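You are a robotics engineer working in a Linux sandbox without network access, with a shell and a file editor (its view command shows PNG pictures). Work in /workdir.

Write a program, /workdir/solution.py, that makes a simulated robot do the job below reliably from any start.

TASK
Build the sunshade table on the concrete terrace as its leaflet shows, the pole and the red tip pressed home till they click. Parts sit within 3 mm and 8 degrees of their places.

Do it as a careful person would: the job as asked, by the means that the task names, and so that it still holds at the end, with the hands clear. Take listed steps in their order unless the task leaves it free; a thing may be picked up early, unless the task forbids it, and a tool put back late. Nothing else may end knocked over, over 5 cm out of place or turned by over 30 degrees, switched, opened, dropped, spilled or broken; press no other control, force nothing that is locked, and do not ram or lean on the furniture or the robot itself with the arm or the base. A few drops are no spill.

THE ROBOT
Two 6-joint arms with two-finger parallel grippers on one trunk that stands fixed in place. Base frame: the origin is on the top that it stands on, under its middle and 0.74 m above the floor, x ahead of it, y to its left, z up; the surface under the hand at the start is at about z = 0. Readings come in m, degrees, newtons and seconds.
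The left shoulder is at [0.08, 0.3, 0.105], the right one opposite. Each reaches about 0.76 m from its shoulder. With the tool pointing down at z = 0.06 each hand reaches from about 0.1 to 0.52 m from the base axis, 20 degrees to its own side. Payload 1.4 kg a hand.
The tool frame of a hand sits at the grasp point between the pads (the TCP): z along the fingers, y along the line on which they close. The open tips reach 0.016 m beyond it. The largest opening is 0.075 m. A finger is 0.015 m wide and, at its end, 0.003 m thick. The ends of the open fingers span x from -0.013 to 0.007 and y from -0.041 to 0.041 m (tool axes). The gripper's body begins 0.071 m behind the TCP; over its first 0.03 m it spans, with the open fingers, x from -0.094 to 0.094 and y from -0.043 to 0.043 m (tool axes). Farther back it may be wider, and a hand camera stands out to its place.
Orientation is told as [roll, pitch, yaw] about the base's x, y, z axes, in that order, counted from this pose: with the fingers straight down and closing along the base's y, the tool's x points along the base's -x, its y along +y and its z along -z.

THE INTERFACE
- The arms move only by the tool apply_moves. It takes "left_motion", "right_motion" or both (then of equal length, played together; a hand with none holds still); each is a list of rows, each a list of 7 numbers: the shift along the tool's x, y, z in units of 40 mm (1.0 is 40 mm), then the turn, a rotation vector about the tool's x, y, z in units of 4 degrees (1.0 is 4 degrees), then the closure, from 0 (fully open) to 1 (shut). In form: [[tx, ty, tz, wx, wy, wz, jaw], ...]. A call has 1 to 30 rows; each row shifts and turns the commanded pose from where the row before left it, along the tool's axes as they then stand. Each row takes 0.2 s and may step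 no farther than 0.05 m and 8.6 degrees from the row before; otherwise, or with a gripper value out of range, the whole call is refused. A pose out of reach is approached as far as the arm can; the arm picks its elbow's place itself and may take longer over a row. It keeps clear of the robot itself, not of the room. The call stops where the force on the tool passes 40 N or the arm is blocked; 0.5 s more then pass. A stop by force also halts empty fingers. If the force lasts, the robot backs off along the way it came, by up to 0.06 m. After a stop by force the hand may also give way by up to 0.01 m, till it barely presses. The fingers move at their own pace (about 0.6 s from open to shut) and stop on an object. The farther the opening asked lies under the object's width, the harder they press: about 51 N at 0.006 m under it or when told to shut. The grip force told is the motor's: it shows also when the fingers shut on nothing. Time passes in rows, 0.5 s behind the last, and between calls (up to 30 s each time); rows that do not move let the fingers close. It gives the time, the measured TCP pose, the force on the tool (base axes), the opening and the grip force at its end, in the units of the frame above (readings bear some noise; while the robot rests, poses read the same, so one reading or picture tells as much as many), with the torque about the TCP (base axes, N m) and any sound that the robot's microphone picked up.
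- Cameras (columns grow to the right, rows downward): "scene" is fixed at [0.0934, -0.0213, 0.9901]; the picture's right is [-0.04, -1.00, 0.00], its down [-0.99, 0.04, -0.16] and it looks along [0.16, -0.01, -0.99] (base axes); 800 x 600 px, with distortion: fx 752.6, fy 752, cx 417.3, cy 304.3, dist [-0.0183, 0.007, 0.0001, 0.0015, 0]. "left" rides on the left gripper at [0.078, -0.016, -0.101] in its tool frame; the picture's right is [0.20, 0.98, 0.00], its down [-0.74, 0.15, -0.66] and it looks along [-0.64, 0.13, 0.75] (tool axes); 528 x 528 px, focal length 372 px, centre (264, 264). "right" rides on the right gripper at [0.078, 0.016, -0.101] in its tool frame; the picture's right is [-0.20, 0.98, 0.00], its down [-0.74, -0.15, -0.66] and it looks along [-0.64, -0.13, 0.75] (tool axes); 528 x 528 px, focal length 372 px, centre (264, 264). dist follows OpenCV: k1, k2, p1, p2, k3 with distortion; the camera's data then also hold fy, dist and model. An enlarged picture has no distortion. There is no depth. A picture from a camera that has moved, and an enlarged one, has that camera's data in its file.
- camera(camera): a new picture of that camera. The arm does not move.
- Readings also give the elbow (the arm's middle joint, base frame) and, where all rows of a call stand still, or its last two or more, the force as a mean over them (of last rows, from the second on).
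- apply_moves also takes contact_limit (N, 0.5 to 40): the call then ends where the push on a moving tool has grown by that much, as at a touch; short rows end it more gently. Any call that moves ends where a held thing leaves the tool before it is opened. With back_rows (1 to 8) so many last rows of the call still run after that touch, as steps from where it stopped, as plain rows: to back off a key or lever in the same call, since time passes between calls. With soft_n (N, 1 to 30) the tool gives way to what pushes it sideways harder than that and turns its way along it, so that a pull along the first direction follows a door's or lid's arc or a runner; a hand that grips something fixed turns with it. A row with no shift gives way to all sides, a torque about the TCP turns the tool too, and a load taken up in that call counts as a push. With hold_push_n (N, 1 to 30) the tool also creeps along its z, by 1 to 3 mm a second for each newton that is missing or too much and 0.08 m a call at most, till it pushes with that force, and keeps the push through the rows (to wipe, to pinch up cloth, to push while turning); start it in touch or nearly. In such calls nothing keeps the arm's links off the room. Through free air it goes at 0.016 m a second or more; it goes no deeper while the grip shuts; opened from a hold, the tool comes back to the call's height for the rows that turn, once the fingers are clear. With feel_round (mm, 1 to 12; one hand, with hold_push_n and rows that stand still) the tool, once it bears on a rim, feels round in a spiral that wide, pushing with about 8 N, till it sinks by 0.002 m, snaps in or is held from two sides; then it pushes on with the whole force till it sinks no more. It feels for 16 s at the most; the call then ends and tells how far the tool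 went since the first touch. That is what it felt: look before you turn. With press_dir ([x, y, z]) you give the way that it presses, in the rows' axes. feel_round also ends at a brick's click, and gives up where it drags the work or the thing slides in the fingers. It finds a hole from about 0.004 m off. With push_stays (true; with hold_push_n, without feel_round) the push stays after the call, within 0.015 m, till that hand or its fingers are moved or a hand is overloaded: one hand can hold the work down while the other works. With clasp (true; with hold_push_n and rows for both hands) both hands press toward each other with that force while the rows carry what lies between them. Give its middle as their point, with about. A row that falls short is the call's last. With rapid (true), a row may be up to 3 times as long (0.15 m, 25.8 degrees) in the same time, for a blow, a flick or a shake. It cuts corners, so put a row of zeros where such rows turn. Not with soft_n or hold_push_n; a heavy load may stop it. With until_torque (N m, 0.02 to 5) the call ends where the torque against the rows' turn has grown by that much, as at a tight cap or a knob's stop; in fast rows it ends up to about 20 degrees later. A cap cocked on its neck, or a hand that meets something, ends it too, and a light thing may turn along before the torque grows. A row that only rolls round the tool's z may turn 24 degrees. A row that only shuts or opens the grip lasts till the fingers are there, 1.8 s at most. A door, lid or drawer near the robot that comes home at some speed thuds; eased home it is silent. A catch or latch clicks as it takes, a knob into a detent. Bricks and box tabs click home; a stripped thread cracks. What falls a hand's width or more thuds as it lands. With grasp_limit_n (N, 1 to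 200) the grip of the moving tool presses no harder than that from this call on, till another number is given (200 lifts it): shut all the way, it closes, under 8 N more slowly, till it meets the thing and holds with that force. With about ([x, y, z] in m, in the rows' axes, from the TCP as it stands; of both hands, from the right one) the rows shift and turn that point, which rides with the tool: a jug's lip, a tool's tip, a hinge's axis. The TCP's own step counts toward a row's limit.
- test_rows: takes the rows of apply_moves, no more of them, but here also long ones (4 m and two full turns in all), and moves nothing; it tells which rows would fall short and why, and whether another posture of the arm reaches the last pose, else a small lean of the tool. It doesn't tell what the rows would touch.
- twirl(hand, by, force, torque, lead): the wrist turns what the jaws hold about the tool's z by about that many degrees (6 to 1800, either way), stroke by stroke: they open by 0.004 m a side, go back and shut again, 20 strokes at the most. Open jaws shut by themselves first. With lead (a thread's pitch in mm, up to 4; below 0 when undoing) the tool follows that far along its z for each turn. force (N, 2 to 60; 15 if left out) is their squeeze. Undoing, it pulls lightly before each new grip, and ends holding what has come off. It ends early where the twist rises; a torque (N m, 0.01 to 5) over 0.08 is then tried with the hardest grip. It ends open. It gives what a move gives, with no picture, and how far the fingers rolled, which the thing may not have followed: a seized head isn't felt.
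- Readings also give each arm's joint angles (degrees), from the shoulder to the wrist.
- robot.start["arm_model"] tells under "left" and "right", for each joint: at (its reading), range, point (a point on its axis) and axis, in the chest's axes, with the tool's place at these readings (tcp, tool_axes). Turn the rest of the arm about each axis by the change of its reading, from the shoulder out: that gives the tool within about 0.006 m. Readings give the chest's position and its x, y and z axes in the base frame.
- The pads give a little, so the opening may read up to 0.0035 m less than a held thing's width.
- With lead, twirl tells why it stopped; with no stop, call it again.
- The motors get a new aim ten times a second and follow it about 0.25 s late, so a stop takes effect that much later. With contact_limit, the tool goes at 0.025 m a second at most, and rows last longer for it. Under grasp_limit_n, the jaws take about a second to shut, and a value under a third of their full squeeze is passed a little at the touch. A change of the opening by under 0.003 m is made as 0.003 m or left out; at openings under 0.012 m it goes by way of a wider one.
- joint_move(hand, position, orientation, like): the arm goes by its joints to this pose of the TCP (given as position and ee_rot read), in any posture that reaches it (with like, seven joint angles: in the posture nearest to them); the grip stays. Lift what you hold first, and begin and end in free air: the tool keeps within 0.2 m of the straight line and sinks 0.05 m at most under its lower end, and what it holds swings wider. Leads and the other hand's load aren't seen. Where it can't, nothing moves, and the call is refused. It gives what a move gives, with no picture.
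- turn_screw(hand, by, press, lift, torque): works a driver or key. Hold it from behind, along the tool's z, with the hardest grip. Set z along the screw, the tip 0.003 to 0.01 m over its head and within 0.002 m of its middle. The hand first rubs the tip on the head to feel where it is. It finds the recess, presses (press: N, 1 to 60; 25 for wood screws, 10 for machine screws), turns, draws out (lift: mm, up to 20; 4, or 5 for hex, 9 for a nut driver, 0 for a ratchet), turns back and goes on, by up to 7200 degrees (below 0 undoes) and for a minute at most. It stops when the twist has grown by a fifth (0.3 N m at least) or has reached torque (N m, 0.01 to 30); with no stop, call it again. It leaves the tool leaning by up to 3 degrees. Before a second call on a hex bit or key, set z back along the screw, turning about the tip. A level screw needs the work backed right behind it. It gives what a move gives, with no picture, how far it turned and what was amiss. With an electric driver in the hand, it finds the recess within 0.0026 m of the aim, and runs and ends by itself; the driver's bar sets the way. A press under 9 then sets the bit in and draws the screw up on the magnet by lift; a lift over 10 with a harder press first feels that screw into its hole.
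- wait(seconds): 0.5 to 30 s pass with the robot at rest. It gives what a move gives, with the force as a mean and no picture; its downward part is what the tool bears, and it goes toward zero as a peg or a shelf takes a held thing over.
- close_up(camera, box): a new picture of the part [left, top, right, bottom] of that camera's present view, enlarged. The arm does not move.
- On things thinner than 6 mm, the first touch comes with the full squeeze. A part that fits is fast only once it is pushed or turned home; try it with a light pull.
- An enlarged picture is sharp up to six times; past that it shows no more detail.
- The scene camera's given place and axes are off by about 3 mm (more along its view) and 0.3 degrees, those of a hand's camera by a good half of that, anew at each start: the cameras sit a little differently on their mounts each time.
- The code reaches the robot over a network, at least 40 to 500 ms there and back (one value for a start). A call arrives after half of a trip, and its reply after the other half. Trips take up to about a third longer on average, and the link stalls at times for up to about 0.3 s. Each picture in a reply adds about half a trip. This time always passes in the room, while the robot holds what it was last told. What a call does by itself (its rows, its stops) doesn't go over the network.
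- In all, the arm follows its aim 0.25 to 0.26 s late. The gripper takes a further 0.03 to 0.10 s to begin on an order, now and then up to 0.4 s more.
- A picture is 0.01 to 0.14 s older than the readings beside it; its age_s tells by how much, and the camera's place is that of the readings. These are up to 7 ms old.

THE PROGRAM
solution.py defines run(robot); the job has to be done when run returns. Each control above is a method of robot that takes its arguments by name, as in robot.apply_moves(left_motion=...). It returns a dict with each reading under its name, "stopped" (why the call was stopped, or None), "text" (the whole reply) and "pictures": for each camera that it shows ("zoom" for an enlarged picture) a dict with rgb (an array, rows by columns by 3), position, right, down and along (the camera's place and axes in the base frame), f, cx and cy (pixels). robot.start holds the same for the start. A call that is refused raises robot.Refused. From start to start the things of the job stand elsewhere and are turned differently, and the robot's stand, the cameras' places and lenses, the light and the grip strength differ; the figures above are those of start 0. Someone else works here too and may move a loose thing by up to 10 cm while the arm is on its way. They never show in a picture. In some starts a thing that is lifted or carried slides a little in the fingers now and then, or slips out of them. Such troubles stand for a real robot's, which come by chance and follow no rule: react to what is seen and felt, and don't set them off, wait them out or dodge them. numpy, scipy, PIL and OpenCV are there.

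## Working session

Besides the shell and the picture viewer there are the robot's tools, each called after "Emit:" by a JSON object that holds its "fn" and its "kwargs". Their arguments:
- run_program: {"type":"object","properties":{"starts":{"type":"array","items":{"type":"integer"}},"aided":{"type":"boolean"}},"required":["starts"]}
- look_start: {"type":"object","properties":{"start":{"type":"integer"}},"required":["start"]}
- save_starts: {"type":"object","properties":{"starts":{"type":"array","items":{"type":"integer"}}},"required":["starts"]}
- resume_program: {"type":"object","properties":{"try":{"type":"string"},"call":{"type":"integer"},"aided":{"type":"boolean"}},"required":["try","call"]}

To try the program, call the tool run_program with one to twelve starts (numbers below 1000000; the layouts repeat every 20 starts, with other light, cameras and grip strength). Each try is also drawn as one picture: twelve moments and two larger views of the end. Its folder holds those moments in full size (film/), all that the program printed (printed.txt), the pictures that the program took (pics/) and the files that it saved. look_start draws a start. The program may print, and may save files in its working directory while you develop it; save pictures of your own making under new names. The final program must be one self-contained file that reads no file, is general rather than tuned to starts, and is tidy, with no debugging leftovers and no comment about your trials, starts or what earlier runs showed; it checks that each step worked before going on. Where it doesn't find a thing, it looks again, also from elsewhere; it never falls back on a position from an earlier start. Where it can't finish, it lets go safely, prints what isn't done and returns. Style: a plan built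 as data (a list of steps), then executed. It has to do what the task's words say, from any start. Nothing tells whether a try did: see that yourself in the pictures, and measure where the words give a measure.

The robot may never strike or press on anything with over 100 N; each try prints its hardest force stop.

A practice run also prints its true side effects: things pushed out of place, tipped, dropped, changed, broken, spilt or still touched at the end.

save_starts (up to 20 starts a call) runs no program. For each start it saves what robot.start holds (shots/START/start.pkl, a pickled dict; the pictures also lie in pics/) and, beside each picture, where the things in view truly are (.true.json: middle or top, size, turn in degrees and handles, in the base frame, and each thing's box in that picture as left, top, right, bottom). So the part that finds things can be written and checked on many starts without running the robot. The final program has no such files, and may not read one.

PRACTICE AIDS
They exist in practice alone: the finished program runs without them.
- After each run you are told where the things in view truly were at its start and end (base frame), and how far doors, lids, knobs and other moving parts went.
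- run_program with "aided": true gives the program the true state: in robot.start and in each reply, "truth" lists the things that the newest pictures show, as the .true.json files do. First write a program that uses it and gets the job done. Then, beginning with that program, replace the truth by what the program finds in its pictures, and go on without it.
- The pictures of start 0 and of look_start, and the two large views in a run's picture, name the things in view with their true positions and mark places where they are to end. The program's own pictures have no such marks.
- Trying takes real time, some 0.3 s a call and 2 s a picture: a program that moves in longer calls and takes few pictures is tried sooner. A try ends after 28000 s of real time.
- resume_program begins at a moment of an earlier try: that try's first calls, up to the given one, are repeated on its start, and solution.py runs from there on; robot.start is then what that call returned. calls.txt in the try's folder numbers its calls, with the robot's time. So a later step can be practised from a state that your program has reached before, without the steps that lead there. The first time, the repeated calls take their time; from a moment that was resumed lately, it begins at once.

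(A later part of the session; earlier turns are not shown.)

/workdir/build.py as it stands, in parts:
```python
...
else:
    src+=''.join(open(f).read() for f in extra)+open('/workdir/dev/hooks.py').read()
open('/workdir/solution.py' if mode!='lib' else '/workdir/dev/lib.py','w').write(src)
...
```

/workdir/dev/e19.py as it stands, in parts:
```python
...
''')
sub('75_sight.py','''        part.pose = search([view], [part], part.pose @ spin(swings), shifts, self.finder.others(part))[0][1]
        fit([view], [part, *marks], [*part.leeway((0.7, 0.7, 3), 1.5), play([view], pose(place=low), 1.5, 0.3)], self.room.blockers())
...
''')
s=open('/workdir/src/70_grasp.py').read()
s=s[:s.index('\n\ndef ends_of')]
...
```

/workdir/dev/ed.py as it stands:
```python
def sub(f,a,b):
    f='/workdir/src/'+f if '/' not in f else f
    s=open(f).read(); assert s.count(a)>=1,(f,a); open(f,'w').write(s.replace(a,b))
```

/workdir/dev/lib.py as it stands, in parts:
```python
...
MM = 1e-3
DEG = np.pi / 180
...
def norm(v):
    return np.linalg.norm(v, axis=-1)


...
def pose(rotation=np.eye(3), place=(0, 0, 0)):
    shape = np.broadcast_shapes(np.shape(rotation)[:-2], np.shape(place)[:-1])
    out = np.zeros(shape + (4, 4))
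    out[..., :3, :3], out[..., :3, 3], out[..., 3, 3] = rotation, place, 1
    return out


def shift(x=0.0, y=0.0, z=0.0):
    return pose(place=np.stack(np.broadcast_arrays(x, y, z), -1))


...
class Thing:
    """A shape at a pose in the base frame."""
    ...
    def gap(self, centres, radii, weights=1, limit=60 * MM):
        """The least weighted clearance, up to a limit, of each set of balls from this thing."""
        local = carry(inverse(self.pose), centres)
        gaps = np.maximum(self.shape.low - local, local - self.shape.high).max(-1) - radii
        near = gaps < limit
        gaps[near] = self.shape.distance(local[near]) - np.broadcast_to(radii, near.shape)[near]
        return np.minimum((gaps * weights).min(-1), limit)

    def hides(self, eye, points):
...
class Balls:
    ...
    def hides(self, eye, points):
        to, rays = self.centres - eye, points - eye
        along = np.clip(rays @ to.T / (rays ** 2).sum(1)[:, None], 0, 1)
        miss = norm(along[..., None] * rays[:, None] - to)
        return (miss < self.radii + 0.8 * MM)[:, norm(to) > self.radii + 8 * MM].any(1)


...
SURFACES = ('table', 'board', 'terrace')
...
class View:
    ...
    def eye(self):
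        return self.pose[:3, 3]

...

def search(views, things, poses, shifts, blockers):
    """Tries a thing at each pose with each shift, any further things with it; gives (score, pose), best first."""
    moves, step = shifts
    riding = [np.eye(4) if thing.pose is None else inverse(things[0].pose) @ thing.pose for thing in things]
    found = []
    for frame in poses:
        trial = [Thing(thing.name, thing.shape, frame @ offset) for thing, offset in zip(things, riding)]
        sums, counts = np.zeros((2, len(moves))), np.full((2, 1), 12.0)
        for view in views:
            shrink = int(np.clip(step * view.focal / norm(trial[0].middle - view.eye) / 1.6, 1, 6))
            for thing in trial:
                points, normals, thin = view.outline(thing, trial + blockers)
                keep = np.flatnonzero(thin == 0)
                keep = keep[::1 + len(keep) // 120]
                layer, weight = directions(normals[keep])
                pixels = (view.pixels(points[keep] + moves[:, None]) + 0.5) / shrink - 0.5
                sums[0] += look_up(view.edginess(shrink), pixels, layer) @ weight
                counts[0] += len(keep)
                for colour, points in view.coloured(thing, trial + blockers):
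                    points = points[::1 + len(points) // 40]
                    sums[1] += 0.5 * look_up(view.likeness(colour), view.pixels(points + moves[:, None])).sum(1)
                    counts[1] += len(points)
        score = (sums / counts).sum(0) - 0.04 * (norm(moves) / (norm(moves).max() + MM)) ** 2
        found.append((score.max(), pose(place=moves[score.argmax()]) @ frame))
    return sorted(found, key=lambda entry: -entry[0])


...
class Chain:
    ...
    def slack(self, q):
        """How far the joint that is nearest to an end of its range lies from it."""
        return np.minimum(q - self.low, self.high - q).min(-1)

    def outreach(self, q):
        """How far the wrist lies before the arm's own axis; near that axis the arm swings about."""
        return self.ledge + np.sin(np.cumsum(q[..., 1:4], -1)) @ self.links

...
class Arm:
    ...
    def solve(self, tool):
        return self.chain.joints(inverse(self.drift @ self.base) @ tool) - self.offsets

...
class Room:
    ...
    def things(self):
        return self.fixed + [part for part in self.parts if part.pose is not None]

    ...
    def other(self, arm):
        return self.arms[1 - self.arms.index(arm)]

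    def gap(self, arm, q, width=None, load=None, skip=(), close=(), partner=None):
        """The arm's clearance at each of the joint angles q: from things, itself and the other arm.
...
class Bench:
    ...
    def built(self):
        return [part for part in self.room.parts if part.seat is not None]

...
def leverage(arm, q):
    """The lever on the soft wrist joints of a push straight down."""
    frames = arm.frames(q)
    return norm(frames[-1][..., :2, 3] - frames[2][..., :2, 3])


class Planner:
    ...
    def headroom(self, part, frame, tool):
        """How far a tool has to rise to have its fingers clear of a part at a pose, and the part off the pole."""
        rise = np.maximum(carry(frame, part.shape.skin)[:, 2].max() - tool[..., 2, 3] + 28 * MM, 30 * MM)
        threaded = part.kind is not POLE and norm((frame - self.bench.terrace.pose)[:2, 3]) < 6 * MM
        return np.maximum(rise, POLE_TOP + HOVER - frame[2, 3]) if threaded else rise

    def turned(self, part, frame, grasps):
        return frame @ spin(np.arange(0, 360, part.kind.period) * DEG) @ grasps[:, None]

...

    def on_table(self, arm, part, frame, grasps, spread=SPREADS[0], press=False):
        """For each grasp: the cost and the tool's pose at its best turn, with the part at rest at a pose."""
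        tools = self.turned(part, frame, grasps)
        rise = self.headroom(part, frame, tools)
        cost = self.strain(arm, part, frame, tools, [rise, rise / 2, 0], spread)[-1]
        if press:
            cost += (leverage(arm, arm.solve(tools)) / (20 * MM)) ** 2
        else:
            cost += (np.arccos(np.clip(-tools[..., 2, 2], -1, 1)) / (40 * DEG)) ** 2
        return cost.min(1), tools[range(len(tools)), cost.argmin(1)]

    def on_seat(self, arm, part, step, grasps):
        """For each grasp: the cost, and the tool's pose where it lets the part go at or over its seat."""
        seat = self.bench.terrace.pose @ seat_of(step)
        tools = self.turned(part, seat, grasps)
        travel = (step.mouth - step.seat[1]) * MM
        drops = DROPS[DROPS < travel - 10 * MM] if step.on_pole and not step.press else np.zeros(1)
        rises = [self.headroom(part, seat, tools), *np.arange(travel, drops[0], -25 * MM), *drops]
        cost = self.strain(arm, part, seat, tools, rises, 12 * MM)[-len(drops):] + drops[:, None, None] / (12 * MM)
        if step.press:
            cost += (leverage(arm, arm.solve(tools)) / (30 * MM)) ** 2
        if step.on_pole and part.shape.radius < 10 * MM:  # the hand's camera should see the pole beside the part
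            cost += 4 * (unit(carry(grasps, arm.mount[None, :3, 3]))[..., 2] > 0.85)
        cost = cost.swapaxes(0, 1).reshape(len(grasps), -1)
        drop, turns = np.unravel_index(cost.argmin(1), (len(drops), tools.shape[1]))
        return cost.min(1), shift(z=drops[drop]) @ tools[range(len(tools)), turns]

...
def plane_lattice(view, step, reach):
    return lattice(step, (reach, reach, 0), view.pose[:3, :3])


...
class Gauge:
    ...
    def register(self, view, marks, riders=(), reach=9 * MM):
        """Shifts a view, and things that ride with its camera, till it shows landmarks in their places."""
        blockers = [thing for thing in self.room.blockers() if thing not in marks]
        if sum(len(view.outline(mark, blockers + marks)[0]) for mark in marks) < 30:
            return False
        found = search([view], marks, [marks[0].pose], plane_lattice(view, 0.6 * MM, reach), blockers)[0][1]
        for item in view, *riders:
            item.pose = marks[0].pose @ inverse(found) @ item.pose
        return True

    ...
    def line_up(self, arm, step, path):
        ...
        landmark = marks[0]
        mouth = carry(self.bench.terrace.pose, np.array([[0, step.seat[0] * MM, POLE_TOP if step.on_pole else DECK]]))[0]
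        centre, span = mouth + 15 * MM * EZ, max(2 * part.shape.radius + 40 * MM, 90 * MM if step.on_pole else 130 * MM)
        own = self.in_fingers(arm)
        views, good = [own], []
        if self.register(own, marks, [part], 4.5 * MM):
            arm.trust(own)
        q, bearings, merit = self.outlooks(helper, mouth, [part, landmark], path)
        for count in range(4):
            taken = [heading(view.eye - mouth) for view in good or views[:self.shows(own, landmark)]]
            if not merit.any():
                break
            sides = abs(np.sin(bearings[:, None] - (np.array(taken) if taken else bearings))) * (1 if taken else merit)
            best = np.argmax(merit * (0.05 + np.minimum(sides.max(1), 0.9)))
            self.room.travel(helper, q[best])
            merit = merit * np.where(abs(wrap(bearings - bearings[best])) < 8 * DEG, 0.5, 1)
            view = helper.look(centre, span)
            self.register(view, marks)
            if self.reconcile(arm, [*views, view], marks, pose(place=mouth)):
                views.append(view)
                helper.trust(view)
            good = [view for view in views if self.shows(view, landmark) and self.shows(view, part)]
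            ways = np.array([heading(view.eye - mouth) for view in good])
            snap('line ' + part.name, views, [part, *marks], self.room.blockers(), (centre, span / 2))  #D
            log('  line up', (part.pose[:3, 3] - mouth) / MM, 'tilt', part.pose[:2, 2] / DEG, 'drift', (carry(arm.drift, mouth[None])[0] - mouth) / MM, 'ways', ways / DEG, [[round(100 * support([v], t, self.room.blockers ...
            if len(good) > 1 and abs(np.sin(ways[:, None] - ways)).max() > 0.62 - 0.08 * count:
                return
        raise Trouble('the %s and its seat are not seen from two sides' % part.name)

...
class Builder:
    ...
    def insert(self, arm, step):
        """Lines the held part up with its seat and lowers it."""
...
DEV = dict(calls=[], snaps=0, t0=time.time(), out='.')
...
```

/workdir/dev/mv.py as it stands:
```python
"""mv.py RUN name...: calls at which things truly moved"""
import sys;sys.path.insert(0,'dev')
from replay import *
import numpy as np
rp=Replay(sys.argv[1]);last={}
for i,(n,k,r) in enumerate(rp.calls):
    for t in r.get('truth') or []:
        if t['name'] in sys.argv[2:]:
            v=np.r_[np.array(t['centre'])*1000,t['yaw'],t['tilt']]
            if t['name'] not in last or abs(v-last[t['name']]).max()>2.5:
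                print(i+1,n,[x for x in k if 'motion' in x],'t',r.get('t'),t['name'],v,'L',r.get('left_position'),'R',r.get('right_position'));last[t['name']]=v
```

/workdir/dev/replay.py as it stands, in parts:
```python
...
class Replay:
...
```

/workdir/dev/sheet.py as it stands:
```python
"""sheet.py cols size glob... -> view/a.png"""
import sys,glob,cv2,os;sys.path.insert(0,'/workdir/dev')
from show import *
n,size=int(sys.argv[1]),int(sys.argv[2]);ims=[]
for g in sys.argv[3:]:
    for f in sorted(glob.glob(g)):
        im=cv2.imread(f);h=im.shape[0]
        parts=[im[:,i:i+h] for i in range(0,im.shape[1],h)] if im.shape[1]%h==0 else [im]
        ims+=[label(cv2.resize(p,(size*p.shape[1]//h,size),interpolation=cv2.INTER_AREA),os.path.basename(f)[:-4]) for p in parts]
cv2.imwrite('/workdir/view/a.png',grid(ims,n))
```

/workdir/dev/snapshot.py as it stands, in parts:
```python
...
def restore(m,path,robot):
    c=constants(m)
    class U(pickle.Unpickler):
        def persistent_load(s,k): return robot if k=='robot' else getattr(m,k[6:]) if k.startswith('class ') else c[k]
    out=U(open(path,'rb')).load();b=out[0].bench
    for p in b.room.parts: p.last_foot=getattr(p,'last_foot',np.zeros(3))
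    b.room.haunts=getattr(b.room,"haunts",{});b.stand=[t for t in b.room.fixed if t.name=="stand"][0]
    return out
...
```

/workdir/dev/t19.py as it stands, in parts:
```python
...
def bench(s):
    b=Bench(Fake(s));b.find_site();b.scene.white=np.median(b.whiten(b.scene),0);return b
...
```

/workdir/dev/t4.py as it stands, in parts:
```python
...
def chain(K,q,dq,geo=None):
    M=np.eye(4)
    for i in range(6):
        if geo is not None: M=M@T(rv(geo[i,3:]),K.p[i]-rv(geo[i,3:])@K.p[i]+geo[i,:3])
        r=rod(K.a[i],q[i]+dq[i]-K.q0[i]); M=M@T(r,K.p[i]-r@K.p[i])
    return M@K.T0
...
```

```bash
cd /workdir && (python3 dev/mv.py runs/024_start30 "small canopy" | head -5; python3 dev/mv.py runs/024_start30 "sunshade tip" | head -40 | tail -22; echo; python3 dev/mv.py runs/024_start35 "round table top" | tail -32;  python3 dev/mv.py runs/024_start35 "sunshade tip" | head -12; echo; python3 dev/mv.py runs/024_start37 "sunshade tip" | head -14; python3 dev/mv.py runs/024_start39 "sunshade tip" | head -4; python3 dev/mv.py runs/024_start25 "short paper sleeve" | head -4) | cut -c1-150
```

```text
1 apply_moves ['left_motion'] t 1.7 small canopy [ 511. -385.   18.  -12.    7.] L [0.3021, 0.2964, 0.2098] R [0.3963, -0.2949, 0.1242]
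802 apply_moves ['right_motion'] t 1569.8 small canopy [ 472. -465.   14.  -36.    0.] L [-0.1486, 0.6663, 0.1068] R [0.505, -0.3872, 0.07]
837 apply_moves ['right_motion'] t 1639.3 small canopy [ 468. -464.   16.  -36.    1.] L [-0.1483, 0.6671, 0.1159] R [0.4655, -0.4642, 0.0341]
839 apply_moves ['right_motion'] t 1640.8 small canopy [ 471. -465.   18.  -36.    1.] L [-0.1484, 0.6671, 0.1159] R [0.4686, -0.4643, 0.0366]
840 apply_moves ['right_motion'] t 1641.6 small canopy [ 474. -466.   24.  -36.    0.] L [-0.1484, 0.6671, 0.1159] R [0.4712, -0.4652, 0.042]
975 apply_moves ['right_motion'] t 1886.2 sunshade tip [ 190. -163.   13. -154.   90.] L [-0.152, 0.6656, 0.1135] R [0.1818, -0.1613, 0.0249]
977 apply_moves ['right_motion'] t 1889.4 sunshade tip [ 191. -160.   23. -154.   90.] L [-0.152, 0.6656, 0.1135] R [0.1828, -0.1585, 0.0347]
981 apply_moves ['right_motion'] t 1897.6 sunshade tip [ 359. -103.  185. -135.    2.] L [-0.152, 0.6656, 0.1134] R [0.3611, -0.1176, 0.1943]
982 apply_moves ['right_motion'] t 1898.5 sunshade tip [ 358. -107.  179. -136.    1.] L [-0.152, 0.6656, 0.1134] R [0.3603, -0.1209, 0.1881]
991 apply_moves ['right_motion'] t 1924.5 sunshade tip [ 358. -107.  176. -136.    1.] L [0.2884, -0.0685, 0.1412] R [0.3606, -0.1213, 0.1851]
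996 apply_moves ['right_motion'] t 1928.4 sunshade tip [ 360. -106.  173. -136.    1.] L [0.2882, -0.0685, 0.141] R [0.3615, -0.1192, 0.1824]
998 apply_moves ['right_motion'] t 1930.0 sunshade tip [ 360. -106.  170. -136.    1.] L [0.2882, -0.0685, 0.1409] R [0.3607, -0.1191, 0.1791]
1011 apply_moves ['right_motion'] t 1940.6 sunshade tip [ 357. -105.  168. -136.    1.] L [0.2878, -0.0683, 0.1403] R [0.3594, -0.1196, 0.1761]
1017 apply_moves ['right_motion'] t 1945.5 sunshade tip [ 360. -105.  167. -136.    1.] L [0.2876, -0.0683, 0.1401] R [0.3622, -0.1199, 0.1754]
1045 apply_moves ['right_motion'] t 1969.1 sunshade tip [ 360. -106.  176. -136.    1.] L [0.2873, -0.0682, 0.1394] R [0.3608, -0.1186, 0.1846]
1046 apply_moves ['right_motion'] t 1969.9 sunshade tip [ 360. -106.  184. -136.    1.] L [0.2873, -0.0682, 0.1393] R [0.3607, -0.1184, 0.1926]
1051 apply_moves ['right_motion'] t 2012.1 sunshade tip [ 201. -419.  187.   87.   26.] L [-0.1514, 0.6663, 0.122] R [0.1979, -0.4138, 0.1986]
1053 apply_moves ['right_motion'] t 2015.5 sunshade tip [ 252. -342.    7. -106.   90.] L [-0.1513, 0.6663, 0.1217] R [0.2868, -0.339, 0.1942]
1074 apply_moves ['right_motion'] t 2066.9 sunshade tip [ 247. -341.   12. -106.   89.] L [-0.1514, 0.6661, 0.1219] R [0.2503, -0.3406, 0.0267]
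1075 apply_moves ['right_motion'] t 2067.9 sunshade tip [ 251. -341.   14. -106.   89.] L [-0.1514, 0.6661, 0.1219] R [0.2544, -0.3409, 0.0285]
1079 apply_moves ['right_motion'] t 2071.1 sunshade tip [ 251. -342.   17. -106.   89.] L [-0.1514, 0.6661, 0.1219] R [0.2542, -0.3426, 0.0316]
1082 apply_moves ['right_motion'] t 2077.5 sunshade tip [ 334. -340.   35.  -10.   91.] L [-0.1514, 0.6661, 0.1219] R [0.3339, -0.3352, 0.0478]
1085 apply_moves ['right_motion'] t 2078.8 sunshade tip [ 344. -338.   30.  -10.   91.] L [-0.1514, 0.6661, 0.1219] R [0.3438, -0.3335, 0.0421]
1087 apply_moves ['right_motion'] t 2080.4 sunshade tip [ 340. -338.   24.   -9.   91.] L [-0.1514, 0.6661, 0.1219] R [0.3392, -0.3337, 0.0369]
1089 apply_moves ['right_motion'] t 2082.0 sunshade tip [ 341. -338.   20.   -9.   91.] L [-0.1514, 0.6661, 0.1219] R [0.3402, -0.334, 0.0321]
1090 apply_moves ['right_motion'] t 2082.8 sunshade tip [ 340. -338.   16.   -9.   91.] L [-0.1514, 0.6661, 0.1219] R [0.3392, -0.3338, 0.028]
1091 apply_moves ['right_motion'] t 2083.6 sunshade tip [ 340. -338.   11.   -9.   91.] L [-0.1514, 0.6661, 0.1219] R [0.3391, -0.3344, 0.0237]

505 apply_moves ['left_motion'] t 1068.4 round table top [199. 337.   6. 168.   4.] L [0.2093, 0.3404, 0.02] R [0.3292, -0.1525, 0.2044]
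507 apply_moves ['left_motion'] t 1070.5 round table top [198. 337.   5. 168.   1.] L [0.2083, 0.3402, 0.018] R [0.3292, -0.1524, 0.2045]
520 apply_moves ['left_motion'] t 1084.8 round table top [191. 336.   7. 167.   2.] L [0.2018, 0.3382, 0.0199] R [0.3295, -0.1522, 0.2049]
521 apply_moves ['left_motion'] t 1086.0 round table top [191. 335.   4. 167.   0.] L [0.2011, 0.338, 0.0201] R [0.3295, -0.1522, 0.205]
541 apply_moves ['left_motion'] t 1126.6 round table top [191. 337.   4. 173.   0.] L [0.1891, 0.3354, 0.0211] R [-0.2615, -0.5714, 0.1162]
542 apply_moves ['left_motion'] t 1127.8 round table top [188. 336.   8. 173.   1.] L [0.186, 0.3338, 0.0254] R [-0.2616, -0.5713, 0.1163]
544 apply_moves ['left_motion'] t 1130.1 round table top [192. 338.  20. 173.   0.] L [0.1906, 0.3352, 0.037] R [-0.2616, -0.5713, 0.1162]
547 apply_moves ['left_motion'] t 1133.5 round table top [190. 337.  28. 173.   1.] L [0.1879, 0.335, 0.0456] R [-0.2617, -0.5713, 0.1162]
550 apply_moves ['left_motion'] t 1136.7 round table top [193. 338.  39. 173.   0.] L [0.1908, 0.3364, 0.0558] R [-0.2618, -0.5713, 0.1162]
552 apply_moves ['left_motion'] t 1138.9 round table top [190. 338.  49. 173.   1.] L [0.1882, 0.3363, 0.066] R [-0.2619, -0.5713, 0.1162]
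553 apply_moves ['left_motion'] t 1140.1 round table top [190. 338.  58. 173.   1.] L [0.1883, 0.3355, 0.0755] R [-0.2619, -0.5713, 0.1162]
554 apply_moves ['left_motion'] t 1141.1 round table top [191. 339.  65. 173.   0.] L [0.1895, 0.3357, 0.0818] R [-0.2619, -0.5713, 0.1162]
557 apply_moves ['left_motion'] t 1145.1 round table top [269. 352.   4. 153.   0.] L [0.3326, 0.3476, 0.0772] R [-0.262, -0.5712, 0.1162]
577 apply_moves ['left_motion'] t 1175.3 round table top [263. 351.   6. 153.   1.] L [0.2613, 0.348, 0.0221] R [-0.2618, -0.5715, 0.1163]
578 apply_moves ['left_motion'] t 1176.2 round table top [267. 352.   8. 153.   1.] L [0.2645, 0.3487, 0.0242] R [-0.2618, -0.5715, 0.1163]
580 apply_moves ['left_motion'] t 1178.2 round table top [270. 352.  13. 153.   0.] L [0.2684, 0.3487, 0.0293] R [-0.2618, -0.5715, 0.1163]
584 apply_moves ['left_motion'] t 1188.0 round table top [332. -27. 176.  44.   0.] L [0.3277, -0.0281, 0.1936] R [-0.2618, -0.5714, 0.1163]
587 apply_moves ['right_motion'] t 1197.2 round table top [330. -30. 174.  43.   0.] L [0.3257, -0.0308, 0.1924] R [0.3427, -0.4377, 0.1972]
593 apply_moves ['left_motion'] t 1205.4 round table top [330. -31. 170.  43.   0.] L [0.3264, -0.0318, 0.1885] R [0.2841, -0.1542, 0.2105]
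594 apply_moves ['left_motion'] t 1206.5 round table top [330. -30. 162.  43.   1.] L [0.3259, -0.0316, 0.18] R [0.284, -0.1542, 0.2105]
596 apply_moves ['left_motion'] t 1208.6 round table top [330. -31. 157.  43.   1.] L [0.3267, -0.0321, 0.1755] R [0.284, -0.1542, 0.2104]
597 apply_moves ['left_motion'] t 1209.6 round table top [330. -31. 153.  43.   2.] L [0.3265, -0.0319, 0.1722] R [0.2839, -0.1541, 0.2104]
599 apply_moves ['left_motion'] t 1211.3 round table top [330. -31. 146.  43.   1.] L [0.3271, -0.0312, 0.1652] R [0.2839, -0.1541, 0.2103]
600 apply_moves ['left_motion'] t 1212.3 round table top [330. -31. 140.  43.   1.] L [0.3272, -0.0307, 0.1588] R [0.2838, -0.1541, 0.2103]
602 apply_moves ['left_motion'] t 1214.3 round table top [330. -31. 133.  43.   1.] L [0.3273, -0.0309, 0.1517] R [0.2839, -0.1538, 0.2102]
603 apply_moves ['left_motion'] t 1215.6 round table top [330. -31. 128.  43.   1.] L [0.3277, -0.0309, 0.1463] R [0.2838, -0.1538, 0.2101]
604 apply_moves ['left_motion'] t 1216.6 round table top [330. -31. 122.  43.   1.] L [0.3277, -0.0311, 0.1404] R [0.2838, -0.1538, 0.2101]
605 apply_moves ['left_motion'] t 1217.6 round table top [330. -31. 116.  43.   1.] L [0.3281, -0.031, 0.1343] R [0.2838, -0.1538, 0.2101]
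606 apply_moves ['left_motion'] t 1218.6 round table top [330. -30. 110.  43.   1.] L [0.3277, -0.0308, 0.1285] R [0.2837, -0.1538, 0.2101]
607 apply_moves ['left_motion'] t 1219.6 round table top [331. -30. 103.  43.   1.] L [0.3282, -0.031, 0.122] R [0.2837, -0.1537, 0.21]
610 apply_moves ['left_motion'] t 1223.4 round table top [330. -30.  58.  43.   0.] L [0.3312, -0.035, 0.1232] R [0.2836, -0.1537, 0.2099]
758 apply_moves ['right_motion'] t 1469.8 round table top [330. -30.  58.  40.   0.] L [0.2361, 0.0114, 0.2046] R [0.3282, -0.0378, 0.1699]
1 apply_moves ['left_motion'] t 1.9 sunshade tip [221. 162.  13. -57.  90.] L [0.3967, 0.2952, 0.1836] R [0.3966, -0.296, 0.1247]
867 apply_moves ['left_motion'] t 1681.7 sunshade tip [218. 163.  19. -55.  90.] L [0.2155, 0.1591, 0.0305] R [-0.2614, -0.5703, 0.1177]
868 apply_moves ['left_motion'] t 1682.7 sunshade tip [221. 162.  20. -56.  90.] L [0.2184, 0.1571, 0.0322] R [-0.2614, -0.5703, 0.1177]
869 apply_moves ['left_motion'] t 1683.9 sunshade tip [221. 162.  28. -55.  90.] L [0.2179, 0.1577, 0.0395] R [-0.2614, -0.5702, 0.1177]
870 apply_moves ['left_motion'] t 1684.9 sunshade tip [221. 162.  31. -55.  90.] L [0.2177, 0.1576, 0.0426] R [-0.2614, -0.5702, 0.1177]
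872 apply_moves ['left_motion'] t 1692.8 sunshade tip [243. 238.  47. 163.  92.] L [0.2437, 0.2363, 0.0572] R [-0.2615, -0.5702, 0.1176]
874 apply_moves ['left_motion'] t 1694.6 sunshade tip [242. 239.  36. 163.  92.] L [0.2426, 0.237, 0.0463] R [-0.2615, -0.5702, 0.1176]
875 apply_moves ['left_motion'] t 1695.6 sunshade tip [242. 239.  32. 163.  92.] L [0.2425, 0.2371, 0.0421] R [-0.2615, -0.5702, 0.1176]
876 apply_moves ['left_motion'] t 1696.6 sunshade tip [242. 239.  27. 163.  92.] L [0.2426, 0.2372, 0.0373] R [-0.2615, -0.5702, 0.1176]
877 apply_moves ['left_motion'] t 1697.5 sunshade tip [242. 239.  23. 163.  92.] L [0.242, 0.2376, 0.0335] R [-0.2615, -0.5702, 0.1176]
878 apply_moves ['left_motion'] t 1698.5 sunshade tip [243. 239.  20. 163.  92.] L [0.2429, 0.2371, 0.0301] R [-0.2615, -0.5701, 0.1175]
879 apply_moves ['left_motion'] t 1699.5 sunshade tip [243. 239.  15. 163.  92.] L [0.243, 0.2371, 0.0253] R [-0.2615, -0.5701, 0.1175]

1 apply_moves ['left_motion'] t 2.0 sunshade tip [ 159.  240.    8. -162.  107.] L [0.3965, 0.2955, 0.1817] R [0.3962, -0.2956, 0.1245]
758 apply_moves ['left_motion'] t 1284.5 sunshade tip [ 159.  240.    8. -167.  104.] L [0.1576, 0.2282, 0.0255] R [-0.209, -0.6259, 0.1151]
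760 apply_moves ['left_motion'] t 1286.6 sunshade tip [ 158.  241.    8. -172.  103.] L [0.158, 0.228, 0.0241] R [-0.209, -0.6259, 0.1151]
761 apply_moves ['left_motion'] t 1287.6 sunshade tip [ 157.  243.   14. -169.  104.] L [0.1573, 0.2298, 0.03] R [-0.209, -0.6258, 0.1151]
763 apply_moves ['left_motion'] t 1289.4 sunshade tip [ 158.  241.   23. -169.  104.] L [0.1583, 0.2282, 0.0394] R [-0.2091, -0.6258, 0.1151]
764 apply_moves ['left_motion'] t 1290.7 sunshade tip [ 159.  240.   35. -171.  103.] L [0.1585, 0.2279, 0.0512] R [-0.2091, -0.6258, 0.115]
765 apply_moves ['left_motion'] t 1291.7 sunshade tip [ 158.  241.   43. -172.  103.] L [0.1583, 0.2293, 0.0593] R [-0.2091, -0.6258, 0.115]
766 apply_moves ['left_motion'] t 1292.7 sunshade tip [ 159.  240.   54. -172.  103.] L [0.1591, 0.2283, 0.0701] R [-0.2091, -0.6258, 0.115]
767 apply_moves ['left_motion'] t 1293.5 sunshade tip [ 159.  240.   62. -173.  103.] L [0.1594, 0.2288, 0.0781] R [-0.2091, -0.6258, 0.115]
769 apply_moves ['left_motion'] t 1301.0 sunshade tip [196. 245.  52. -16.  84.] L [0.2001, 0.2475, 0.0691] R [-0.2091, -0.6258, 0.1149]
770 apply_moves ['left_motion'] t 1302.2 sunshade tip [203. 248.  44. -13.  89.] L [0.2071, 0.2514, 0.0604] R [-0.2091, -0.6258, 0.1149]
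772 apply_moves ['left_motion'] t 1303.5 sunshade tip [202. 248.  35. -13.  89.] L [0.2062, 0.2518, 0.0515] R [-0.2092, -0.6258, 0.1149]
773 apply_moves ['left_motion'] t 1304.3 sunshade tip [203. 248.  32. -13.  89.] L [0.2066, 0.2513, 0.0483] R [-0.2092, -0.6258, 0.1149]
774 apply_moves ['left_motion'] t 1305.1 sunshade tip [203. 248.  28. -12.  89.] L [0.207, 0.2511, 0.0442] R [-0.2092, -0.6258, 0.1149]
1 apply_moves ['left_motion'] t 1.9 sunshade tip [209.  25.   7.  74.  90.] L [0.3973, 0.296, 0.1839] R [0.3968, -0.295, 0.1239]
770 apply_moves ['left_motion'] t 1407.5 sunshade tip [152.  -6.   7. -37.  90.] L [0.1992, 0.0231, 0.0516] R [-0.2574, -0.5731, 0.1125]
798 apply_moves ['left_motion'] t 1475.6 sunshade tip [149.  -2.  11. -36.  90.] L [0.1457, -0.0026, 0.0314] R [-0.2581, -0.5732, 0.1114]
799 apply_moves ['left_motion'] t 1476.5 sunshade tip [152.  -6.  16. -36.  90.] L [0.1484, -0.0059, 0.0354] R [-0.2581, -0.5732, 0.1114]
1 apply_moves ['left_motion'] t 2.0 short paper sleeve [ 231.  118.   21. -158.    0.] L [0.3934, 0.2951, 0.1841] R [0.3974, -0.2949, 0.1246]
373 apply_moves ['left_motion'] t 707.9 short paper sleeve [ 227.  119.   24. -158.    1.] L [0.2276, 0.1272, 0.03] R [0.1992, -0.4167, 0.1967]
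374 apply_moves ['left_motion'] t 708.8 short paper sleeve [ 229.  118.   27. -158.    0.] L [0.2293, 0.126, 0.0325] R [0.1992, -0.4167, 0.1967]
375 apply_moves ['left_motion'] t 709.9 short paper sleeve [ 229.  118.   35. -157.    0.] L [0.23, 0.1264, 0.0404] R [0.1992, -0.4167, 0.1967]
```

```bash
cd /workdir && python3 dev/sheet.py 4 400 'runs/024_start30/snap/0803*' 'runs/024_start35/snap/0955*' 'runs/024_start37/snap/0793*' 'runs/024_start39/snap/0772*' 'runs/024_start25/snap/0347*' 'runs/024_start25/snap/0358*' 'runs/024_start35/snap/0533*' 'runs/024_start35/snap/0556*'
```

```text
(no output)
```

View /workdir/view/a.png

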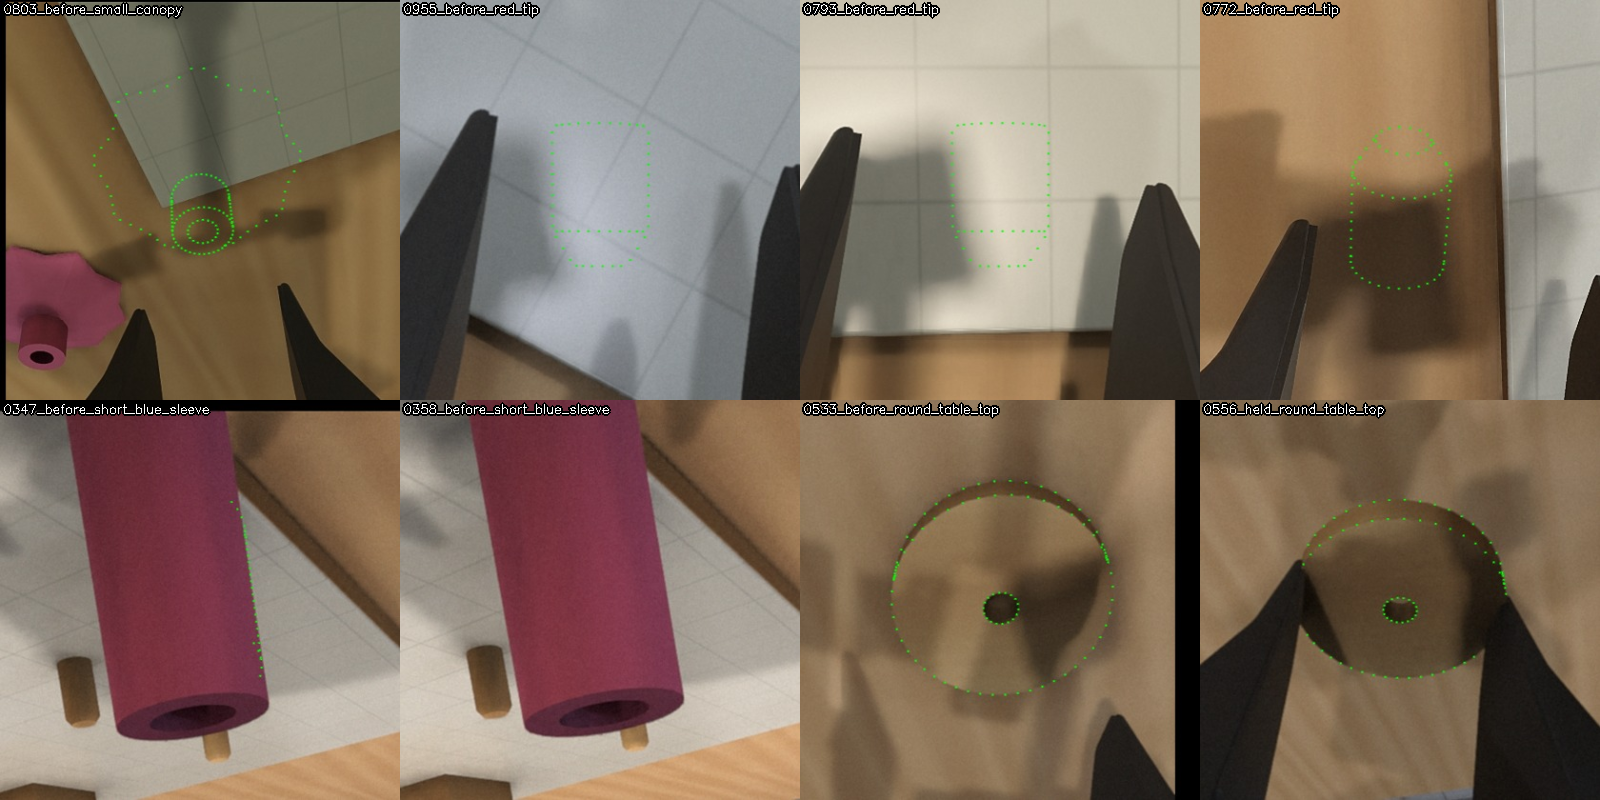

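```bash
cd /workdir && (OMP_NUM_THREADS=1 nohup python3 dev/snapshot.py runs/024_start35 > /tmp/snap.log 2>&1 &) ; (OMP_NUM_THREADS=1 nohup python3 dev/snapshot.py runs/024_start37 > /tmp/snap2.log 2>&1 &) ; python3 - <<'EOF'
import cv2,glob,numpy as np
a=cv2.imread(glob.glob('runs/024_start35/snap/0467_line*')[0]);b=cv2.imread(glob.glob('runs/024_start35/snap/0494_line*')[0])
im=np.vstack([a,b]);cv2.imwrite('view/a.png',cv2.resize(im,None,fx=.8,fy=.8,interpolation=cv2.INTER_AREA))
EOF
sed -n 186,200p runs/024_start35/log.txt | cut -c1-220; sed -n 226,252p runs/024_start37/log.txt | cut -c1-200
```

```text
[557 171s] TROUBLE the left arm was stopped: stopped in row 9 (left hand): the held thing left the tool; the commanded pose is now the measured one
[560 171s] ===== table top onto the pole
[563 171s] terrace [0. 0. 0.] 0.0 deg 0.99 402
[564 172s]   support round table top 0.14 0.25 101
[565 174s]   propped -0.48 for -0.46 tilt 12.8
[565 174s]   support round table top 0.43 0.49 51
[566 174s]   support round table top 0.99 1.00 102
[566 174s]   at round table top [-61.9 381.8   4.2] tilt 0.2 err [-2.5 -0.4  0.2] true tilt 0
[566 177s] plan round table top left 10.9
[569 177s]   relook [-0.9  0.9  0.2]
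[569 177s]   support round table top 0.91 1.00 97
[576 177s]   gripped left width 55.1 of 55.6 left 0.6
[583 177s]   support round table top 0.91 0.97 88
[583 177s]   in hand [ 0.2  0.2 -0.1] [-0.  0.  0.] width 55.1
[586 179s]   support round table top 0.98 0.97 93
[737 207s] terrace [-0.  0.  0.] 0.0 deg 0.98 234
[737 209s] plan red tip None inf
[737 242s] plan red tip None inf
[737 308s] plan red tip None inf
[737 456s] TROUBLE no grasp reaches the red tip
[739 456s] ===== red tip onto the pole
[740 456s]   review large canopy [-0.3  0.1  0.2] turn 0.1
[740 456s]   support large canopy 0.96 0.93 124
[741 457s]   review small canopy [-0.   0.4  0.1] turn 0.3
[741 457s]   support small canopy 0.93 0.99 134
[743 458s] terrace [0. 0. 0.] -0.0 deg 0.98 234
[744 461s]   propped 0.83 for 0.65 tilt 103.5
[744 461s]   support red tip 0.83 0.97 77
[744 461s]   at red tip [-121.1  270.2    7.4] tilt 103.5 err [-0.   0.2 -0.6] true tilt 105
[744 463s] plan red tip None inf
[744 499s] plan red tip None inf
[744 556s] plan red tip left 131.3
[744 564s]   via [193.3 232.   13. ] [0.6 0.8 0. ] left 124.1, onward 23.0
[744 567s]   via [198.2 229.7  13. ] [0.2 1.  0. ] left 118.8, onward 22.9
[747 683s]   relook [-1.4  2.5  0.6]
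[747 683s]   support red tip 0.83 0.99 79
[760 683s]   gripped left width 12.9 of 14.0 left -0.0
[768 683s]   support red tip 0.84 0.94 45
[768 683s]   in hand [-0.4  0.5  0.1] [0.1 0.  0.1] width 12.9
[771 684s]   support red tip 0.83 0.93 46
[771 684s]   in hand [-0.1  0.   0.1] [0.  0.1 0.1] width 12.9
[790 685s] terrace [ 0. -0.  0.] -0.0 deg 0.98 234
```

View /workdir/view/a.png

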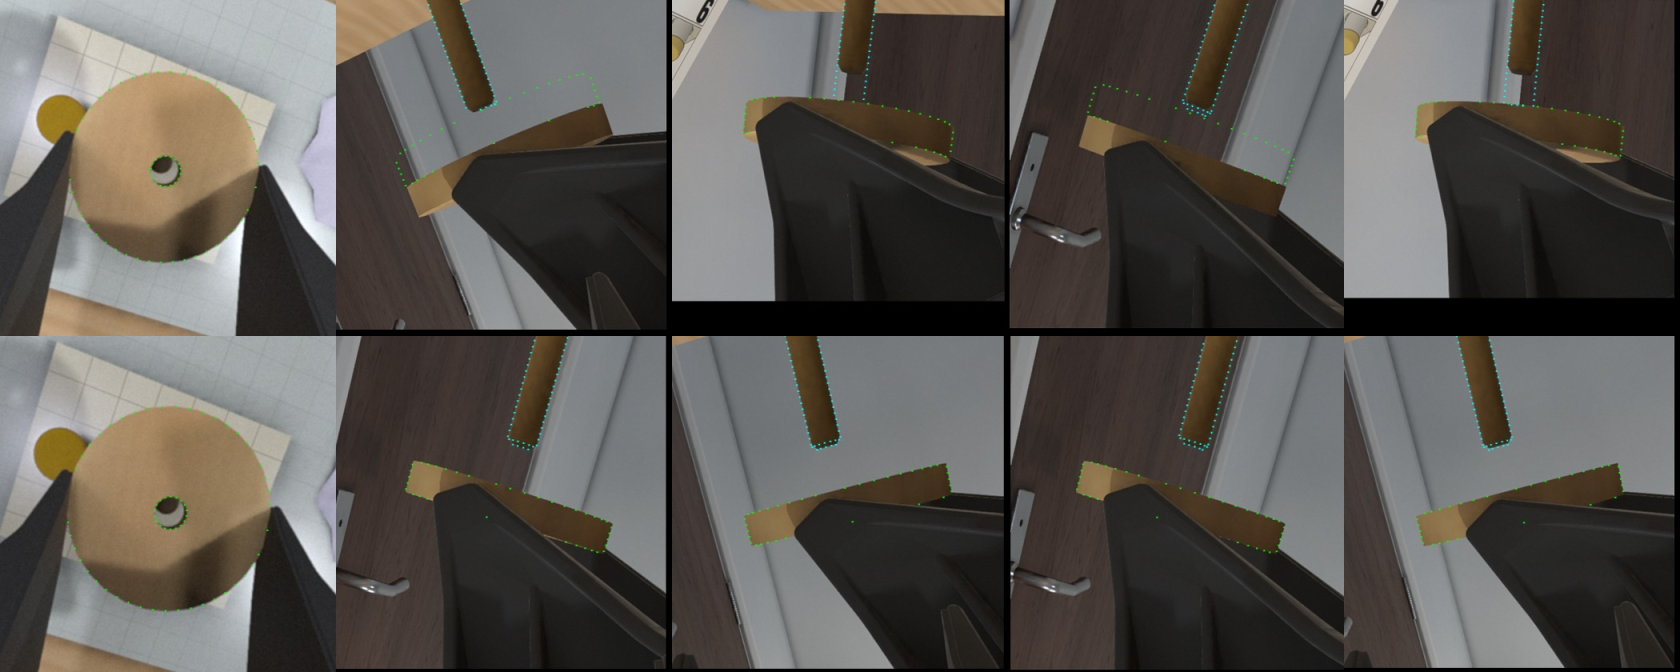

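```bash
cd /workdir && cp dev/lib.py /tmp/lib_024.py && cat > /tmp/e7.py <<'EOF'
import sys;sys.path.insert(0,'/workdir/dev')
from ed import sub
sub('30_vision.py','''def search(views, things, poses, shifts, blockers):
    """Tries a thing at each pose with each shift, any further things with it; gives (score, pose), best first."""
''','''def search(views, things, poses, shifts, blockers, reluctance=0.04):
    """Tries a thing at each pose with each shift, any further things with it; gives (score, pose), best first.

    reluctance is what the longest shift costs.
    """
''')
sub('30_vision.py',"- 0.04 * (norm(moves)","- reluctance * (norm(moves)")
sub('75_sight.py',"""        found = search([view], marks, [marks[0].pose], plane_lattice(view, 0.6 * MM, reach), blockers)[0][1]
""","""        shifts = plane_lattice(view, 0.6 * MM, reach)
        found = search([view], marks, [marks[0].pose], shifts, blockers, (reach / (20 * MM)) ** 2)[0][1]
""")
sub('70_grasp.py','''        if press:
            cost += (leverage(arm, arm.solve(tools)) / (20 * MM)) ** 2
''','''        live = np.isfinite(cost)
        cost[live] += 8 * self.hidden(part, frame, (shift(z=rise) @ tools @ arm.mount)[live][:, :3, 3])
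        if press:
            cost += (leverage(arm, arm.solve(tools)) / (20 * MM)) ** 2
''')
sub('70_grasp.py','''    def on_table(self''','''    def hidden(self, part, frame, eyes):
        """For each of some eyes, whether another part hides the middle of a part at a pose."""
        middle = Thing(part.name, part.shape, frame).middle
        near = [other for other in self.room.parts if other is not part and other.pose is not None
                and 0 < other.gap(middle[None, None], 0, limit=0.15)[0] < 0.15]
        return np.any([other.hides(middle, eyes) for other in near], 0)

    def on_table(self''')
EOF
python3 /tmp/e7.py; python3 build.py lib; cat dev/t20.py; sleep 420; cat /tmp/snap.log /tmp/snap2.log; ls runs/024_start35/state | tail -3; ls runs/024_start37/state | tail -3
```

```text
lib 2248 lines
import sys;sys.path.insert(0,'dev')
from t19 import *
import lib
lib.log=lambda *a:None
import os;ONLY=[x for x in os.environ.get("ONLY","").split(",") if x]
P=pickle.load(open('dev/poses.pkl','rb'))
def plan(pl,p,st):
    try: return pl.plan([p],st)
    except Trouble: return Pick(np.inf)
def describe(pl,p,st,pk):
    o='%s%s %.0f t%.0f'%('/' if abs(p.pose[2,2])<.5 else '',pk.arm.hand[0],pk.cost,np.arccos(-pk.tool[2,2])/DEG)
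    if pl.care<1: o+=' care%.1f'%pl.care
    if pk.stop is not None:
        o+=' VIA'+('^' if pk.stop[2,2]>.5 else '')
        p.pose=pk.stop;pk=plan(pl,p,st)
        return o+' '+(describe(pl,p,st,pk) if pk.arm else 'FAIL')
    G=inverse(pk.part_pose)@pk.tool;c,t=pl.on_seat(pk.arm,p,st,G[None])
    if st.press: o+=' L%.0f'%(leverage(pk.arm,pk.arm.solve(t[0]))/MM)
    elif st.on_pole: o+=' d%.0f'%((t[0]@inverse(G))[2,3]/MM-st.seat[1])
    return o
for s in map(int,sys.argv[1:]):
    b=bench(s);b.choose_rests()
    for a in b.arms: a.q=b.rests[a][0]
    parts=b.room.parts
    have=list(P[s])
    for p in parts:
        c=[h for h in have if h[0]==TRUE_NAMES.get(p.name,p.name)] or [h for h in P[(s+20)%40] if h[0]==TRUE_NAMES.get(p.name,p.name)]
        if c: p.pose=c[0][1]; have=[h for h in have if h is not c[0]]
        if p.kind.holder: p.pose=b.held_by_board(p.kind)
    pl=Planner(b);out=[];t0=time.time()
    for p,st in zip(parts,PLAN):
        if ONLY and p.kind.name not in ONLY: pass
        elif p.pose is None: out.append('-')
        else:
            pk=plan(pl,p,st)
            out.append(describe(pl,p,st,pk) if pk.arm else 'FAIL')
        p.seat=seat_of(st);p.pose=b.terrace.pose@p.seat
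    print(s,' | '.join(out),'%.0fs'%(time.time()-t0),flush=True)
table top onto the pole: the round table top and its seat are not seen from two sides
table top onto the pole: the round table top and its seat are not seen from two sides
table top onto the pole: the left arm was stopped: stopped in row 9 (left hand): the held thing left the tool; the commanded pose is now the measured one
red tip onto the pole: the left arm was stopped: stopped in row 15 (left hand): the held thing left the tool; the commanded pose is now the measured one
red tip onto the pole: the red tip is no longer where it was
The sunshade table is built.
runs/024_start35 1096
1020_in_fingers.pkl
1020_line_up.pkl
1070_measure.pkl
0714_measure.pkl
0729_measure.pkl
0730_attempt.pkl
```

```bash
cd /workdir && python3 dev/t32.py runs/024_start35 2>&1 | cut -c1-170; (python3 dev/t32.py runs/021_start{1,2,5,6,8,12,14,15,17,18,19} runs/022_start{0,6,15} > /tmp/t32_new.txt 2>&1 &) ; sleep 400; wc -l /tmp/t32_new.txt; grep "<<<<\|seen\|wants" /tmp/t32_new.txt | cut -c1-170; cat /tmp/snap2.log
```

```text
024_start35 108 stool prior 0.1 fit 1.9 true 1 err [-1.6  1.2 -0.5] views 1  
024_start35 231 stool prior 0.3 fit 1.2 true 1 err [ 0.2  0.2 -1.7] views 1  
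024_start35 291 bamboo pole prior 0.2 fit 0.2 true 0 err [-0.4 -0.1 -0.7] views 2  
024_start35 365 short blue sleeve prior 0.1 fit 1.1 true 1 err [-0.4  0.6 -1.5] views 1  
024_start35 453 round table top prior 0.1 fit 0.7 true 1 err [-0.9 -1.4 -0.5] views 4 the round table top and its seat are not seen from two sides 
024_start35 480 round table top prior 0.1 fit 0.2 true 0 err [-0.8 -0.9  0.7] views 4 the round table top and its seat are not seen from two sides 
024_start35 585 round table top prior 0.2 fit 0.3 true 0 err [-0.4 -0.  -0.6] views 1  
024_start35 633 long pink sleeve prior 0.4 fit 0.5 true 1 err [ 0.6 -0.4 -3.1] views 1  <<<<
024_start35 726 large canopy prior 0.2 fit 0.7 true 0 err [-1.8  1.  -2.2] views 2  <<<<
024_start35 810 small canopy prior 0.6 fit 1.1 true 1 err [-1.4 -0.9 -0.9] views 2  
024_start35 1020 red tip prior 0.4 fit 1.6 true 1 err [-0.6 -0.1  0.5] views 1  
109 /tmp/t32_new.txt
/021_start1 537 large canopy prior 0.3 fit 0.5 true 1 err [-1.9  1.8 -1.2] views 2  <<<<
/021_start2 511 long pink sleeve prior 0.0 fit 1.2 true 1 err [-0.6 -0.1 -0.3] views 1 wants another view 
/021_start5 148 stool prior 0.3 fit 2.7 true 2 err [-0.1 -0.  -2. ] views 1  <<<<
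/021_start5 314 bamboo pole prior 0.4 fit 4.7 true 5 err [-0.1 -0.5  1.5] views 2 wants another view 
/021_start5 706 large canopy prior 0.3 fit 0.5 true 1 err [-2.1  1.5 -0.7] views 2  <<<<
/021_start5 822 small canopy prior 0.3 fit 0.4 true 0 err [-0.5  1.8 -1.2] views 2  <<<<
/021_start8 438 long pink sleeve prior 0.4 fit 0.1 true 0 err [ 0.9 -0.1  1. ] views 1 wants another view 
/021_start8 511 large canopy prior 0.3 fit 0.3 true 0 err [ 0.6  2.6 -1. ] views 2  <<<<
021_start12 244 bamboo pole prior 0.1 fit 3.3 true 3 err [-0.1  0.4 -1.8] views 1  <<<<
021_start12 577 large canopy prior 0.3 fit 0.8 true 1 err [ 2.4  0.1 -0.1] views 2  <<<<
021_start14 723 large canopy prior 0.3 fit 0.4 true 1 err [-0.1  2.4  0.1] views 2  <<<<
021_start17 731 large canopy prior 0.1 fit 0.6 true 1 err [-2.1  1.4 -1.6] views 2  <<<<
021_start19 650 large canopy prior 0.3 fit 0.3 true 0 err [-1.2  2.1 -0.1] views 2  <<<<
red tip onto the pole: no grasp reaches the red tip
red tip onto the pole: the red tip is no longer where it was
The sunshade table is built.
runs/024_start37 942
```

```bash
cd /workdir && cat > /tmp/e8.py <<'EOF'
import sys;sys.path.insert(0,'/workdir/dev')
from ed import sub
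sub('75_sight.py',"        for count in range(4):\n            taken","        for least_sine in 0.62, 0.54, 0.46, 0.1:\n            taken")
sub('75_sight.py',"> 0.62 - 0.08 * count:","> least_sine:")
sub('70_grasp.py',"if step.on_pole and part.shape.radius < 10 * MM:","if step.on_pole and part.shape.radius < 30 * MM:")
EOF
python3 /tmp/e8.py; python3 build.py lib; cat > dev/t40.py <<'EOF'
import sys,glob,os,time;sys.path.insert(0,'dev')
import lib,snapshot
from lib import *
from replay import *
DEV['out']='view';lib.snap=lambda *a:None
run='runs/024_start37';rp=Replay(run);f=run+'/state/0730_attempt.pkl'
b,_=snapshot.restore(lib,f,rp)
for a in b.room.arms: a.q=b.bench.rests[a][0];a.drift=np.eye(4)
p=b.room.parts[-1];print(p.middle,p.pose[:3,2]);pl=b.planner;arm=b.room.arms[0];print(arm.chain.foot)
g=pl.grasps[p].poses;tools=pl.turned(p,p.pose,g);rise=pl.headroom(p,p.pose,tools)
for care in 1,.5,.15,0.02:
    live=(care * abs(tools[..., 2, 1]) < 0.2) & (tools[..., 2, 2] < 0.35);out=[live.sum()]
    for r in rise,rise/2,0:
        q=arm.solve(shift(z=r)@tools)
        live&=arm.chain.slack(q)>care*7*DEG;out.append(live.sum())
        live&=q[...,1]+52*DEG>care*7*DEG;out.append(live.sum())
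        live&=77*DEG-abs(q[...,4])>care*7*DEG;out.append(live.sum())
        live&=arm.chain.outreach(q)>0.085+care*.015;out.append(live.sum())
        live&=q[..., 2] > (12 + 20 * care) * DEG;out.append(live.sum())
        if live.any():
            close = [thing for thing in b.room.things() if thing.name in SURFACES or thing in b.bench.built()]
            gap=b.room.gap(arm,q[live],20*MM,np.zeros((0,3)),[p],close);live[live]=gap>care*5*MM;out.append(('gap',live.sum(),round(gap.max()/MM,1)))
    print(care,out)
EOF
python3 dev/t40.py; cp runs/024_start37/pics/000_scene.png view/a.png 2>/dev/null || ls runs/024_start37 shots/37/pics
```

```text
lib 2248 lines
[0.2 0.2 0. ] [-0.6 -0.8 -0. ]
[0.1 0.3 0.1]
1 [np.int64(870), np.int64(408), np.int64(380), np.int64(380), np.int64(377), np.int64(377), ('gap', np.int64(76), np.float64(35.0)), np.int64(76), np.int64(76), np.int64(76), np.int64(76), np.int64(76), ('gap', np.int64(33), np.float64(34.6)), np.int64(33), np.int64(33), np.int64(33), np.int64(33), np.int64(33), ('gap', np.int64(0), np.float64(-15.3))]
0.5 [np.int64(1470), np.int64(750), np.int64(696), np.int64(696), np.int64(687), np.int64(687), ('gap', np.int64(189), np.float64(35.5)), np.int64(189), np.int64(189), np.int64(189), np.int64(189), np.int64(189), ('gap', np.int64(127), np.float64(35.1)), np.int64(127), np.int64(127), np.int64(127), np.int64(127), np.int64(127), ('gap', np.int64(0), np.float64(-2.1))]
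0.15 [np.int64(6490), np.int64(2620), np.int64(2540), np.int64(2540), np.int64(2265), np.int64(2265), ('gap', np.int64(392), np.float64(37.4)), np.int64(392), np.int64(392), np.int64(392), np.int64(392), np.int64(392), ('gap', np.int64(314), np.float64(36.4)), np.int64(314), np.int64(314), np.int64(314), np.int64(314), np.int64(314), ('gap', np.int64(0), np.float64(0.4))]
0.02 [np.int64(6490), np.int64(2748), np.int64(2669), np.int64(2669), np.int64(2404), np.int64(2404), ('gap', np.int64(438), np.float64(37.4)), np.int64(438), np.int64(438), np.int64(438), np.int64(438), np.int64(438), ('gap', np.int64(348), np.float64(36.4)), np.int64(348), np.int64(348), np.int64(348), np.int64(348), np.int64(348), ('gap', np.int64(1), np.float64(0.4))]
```

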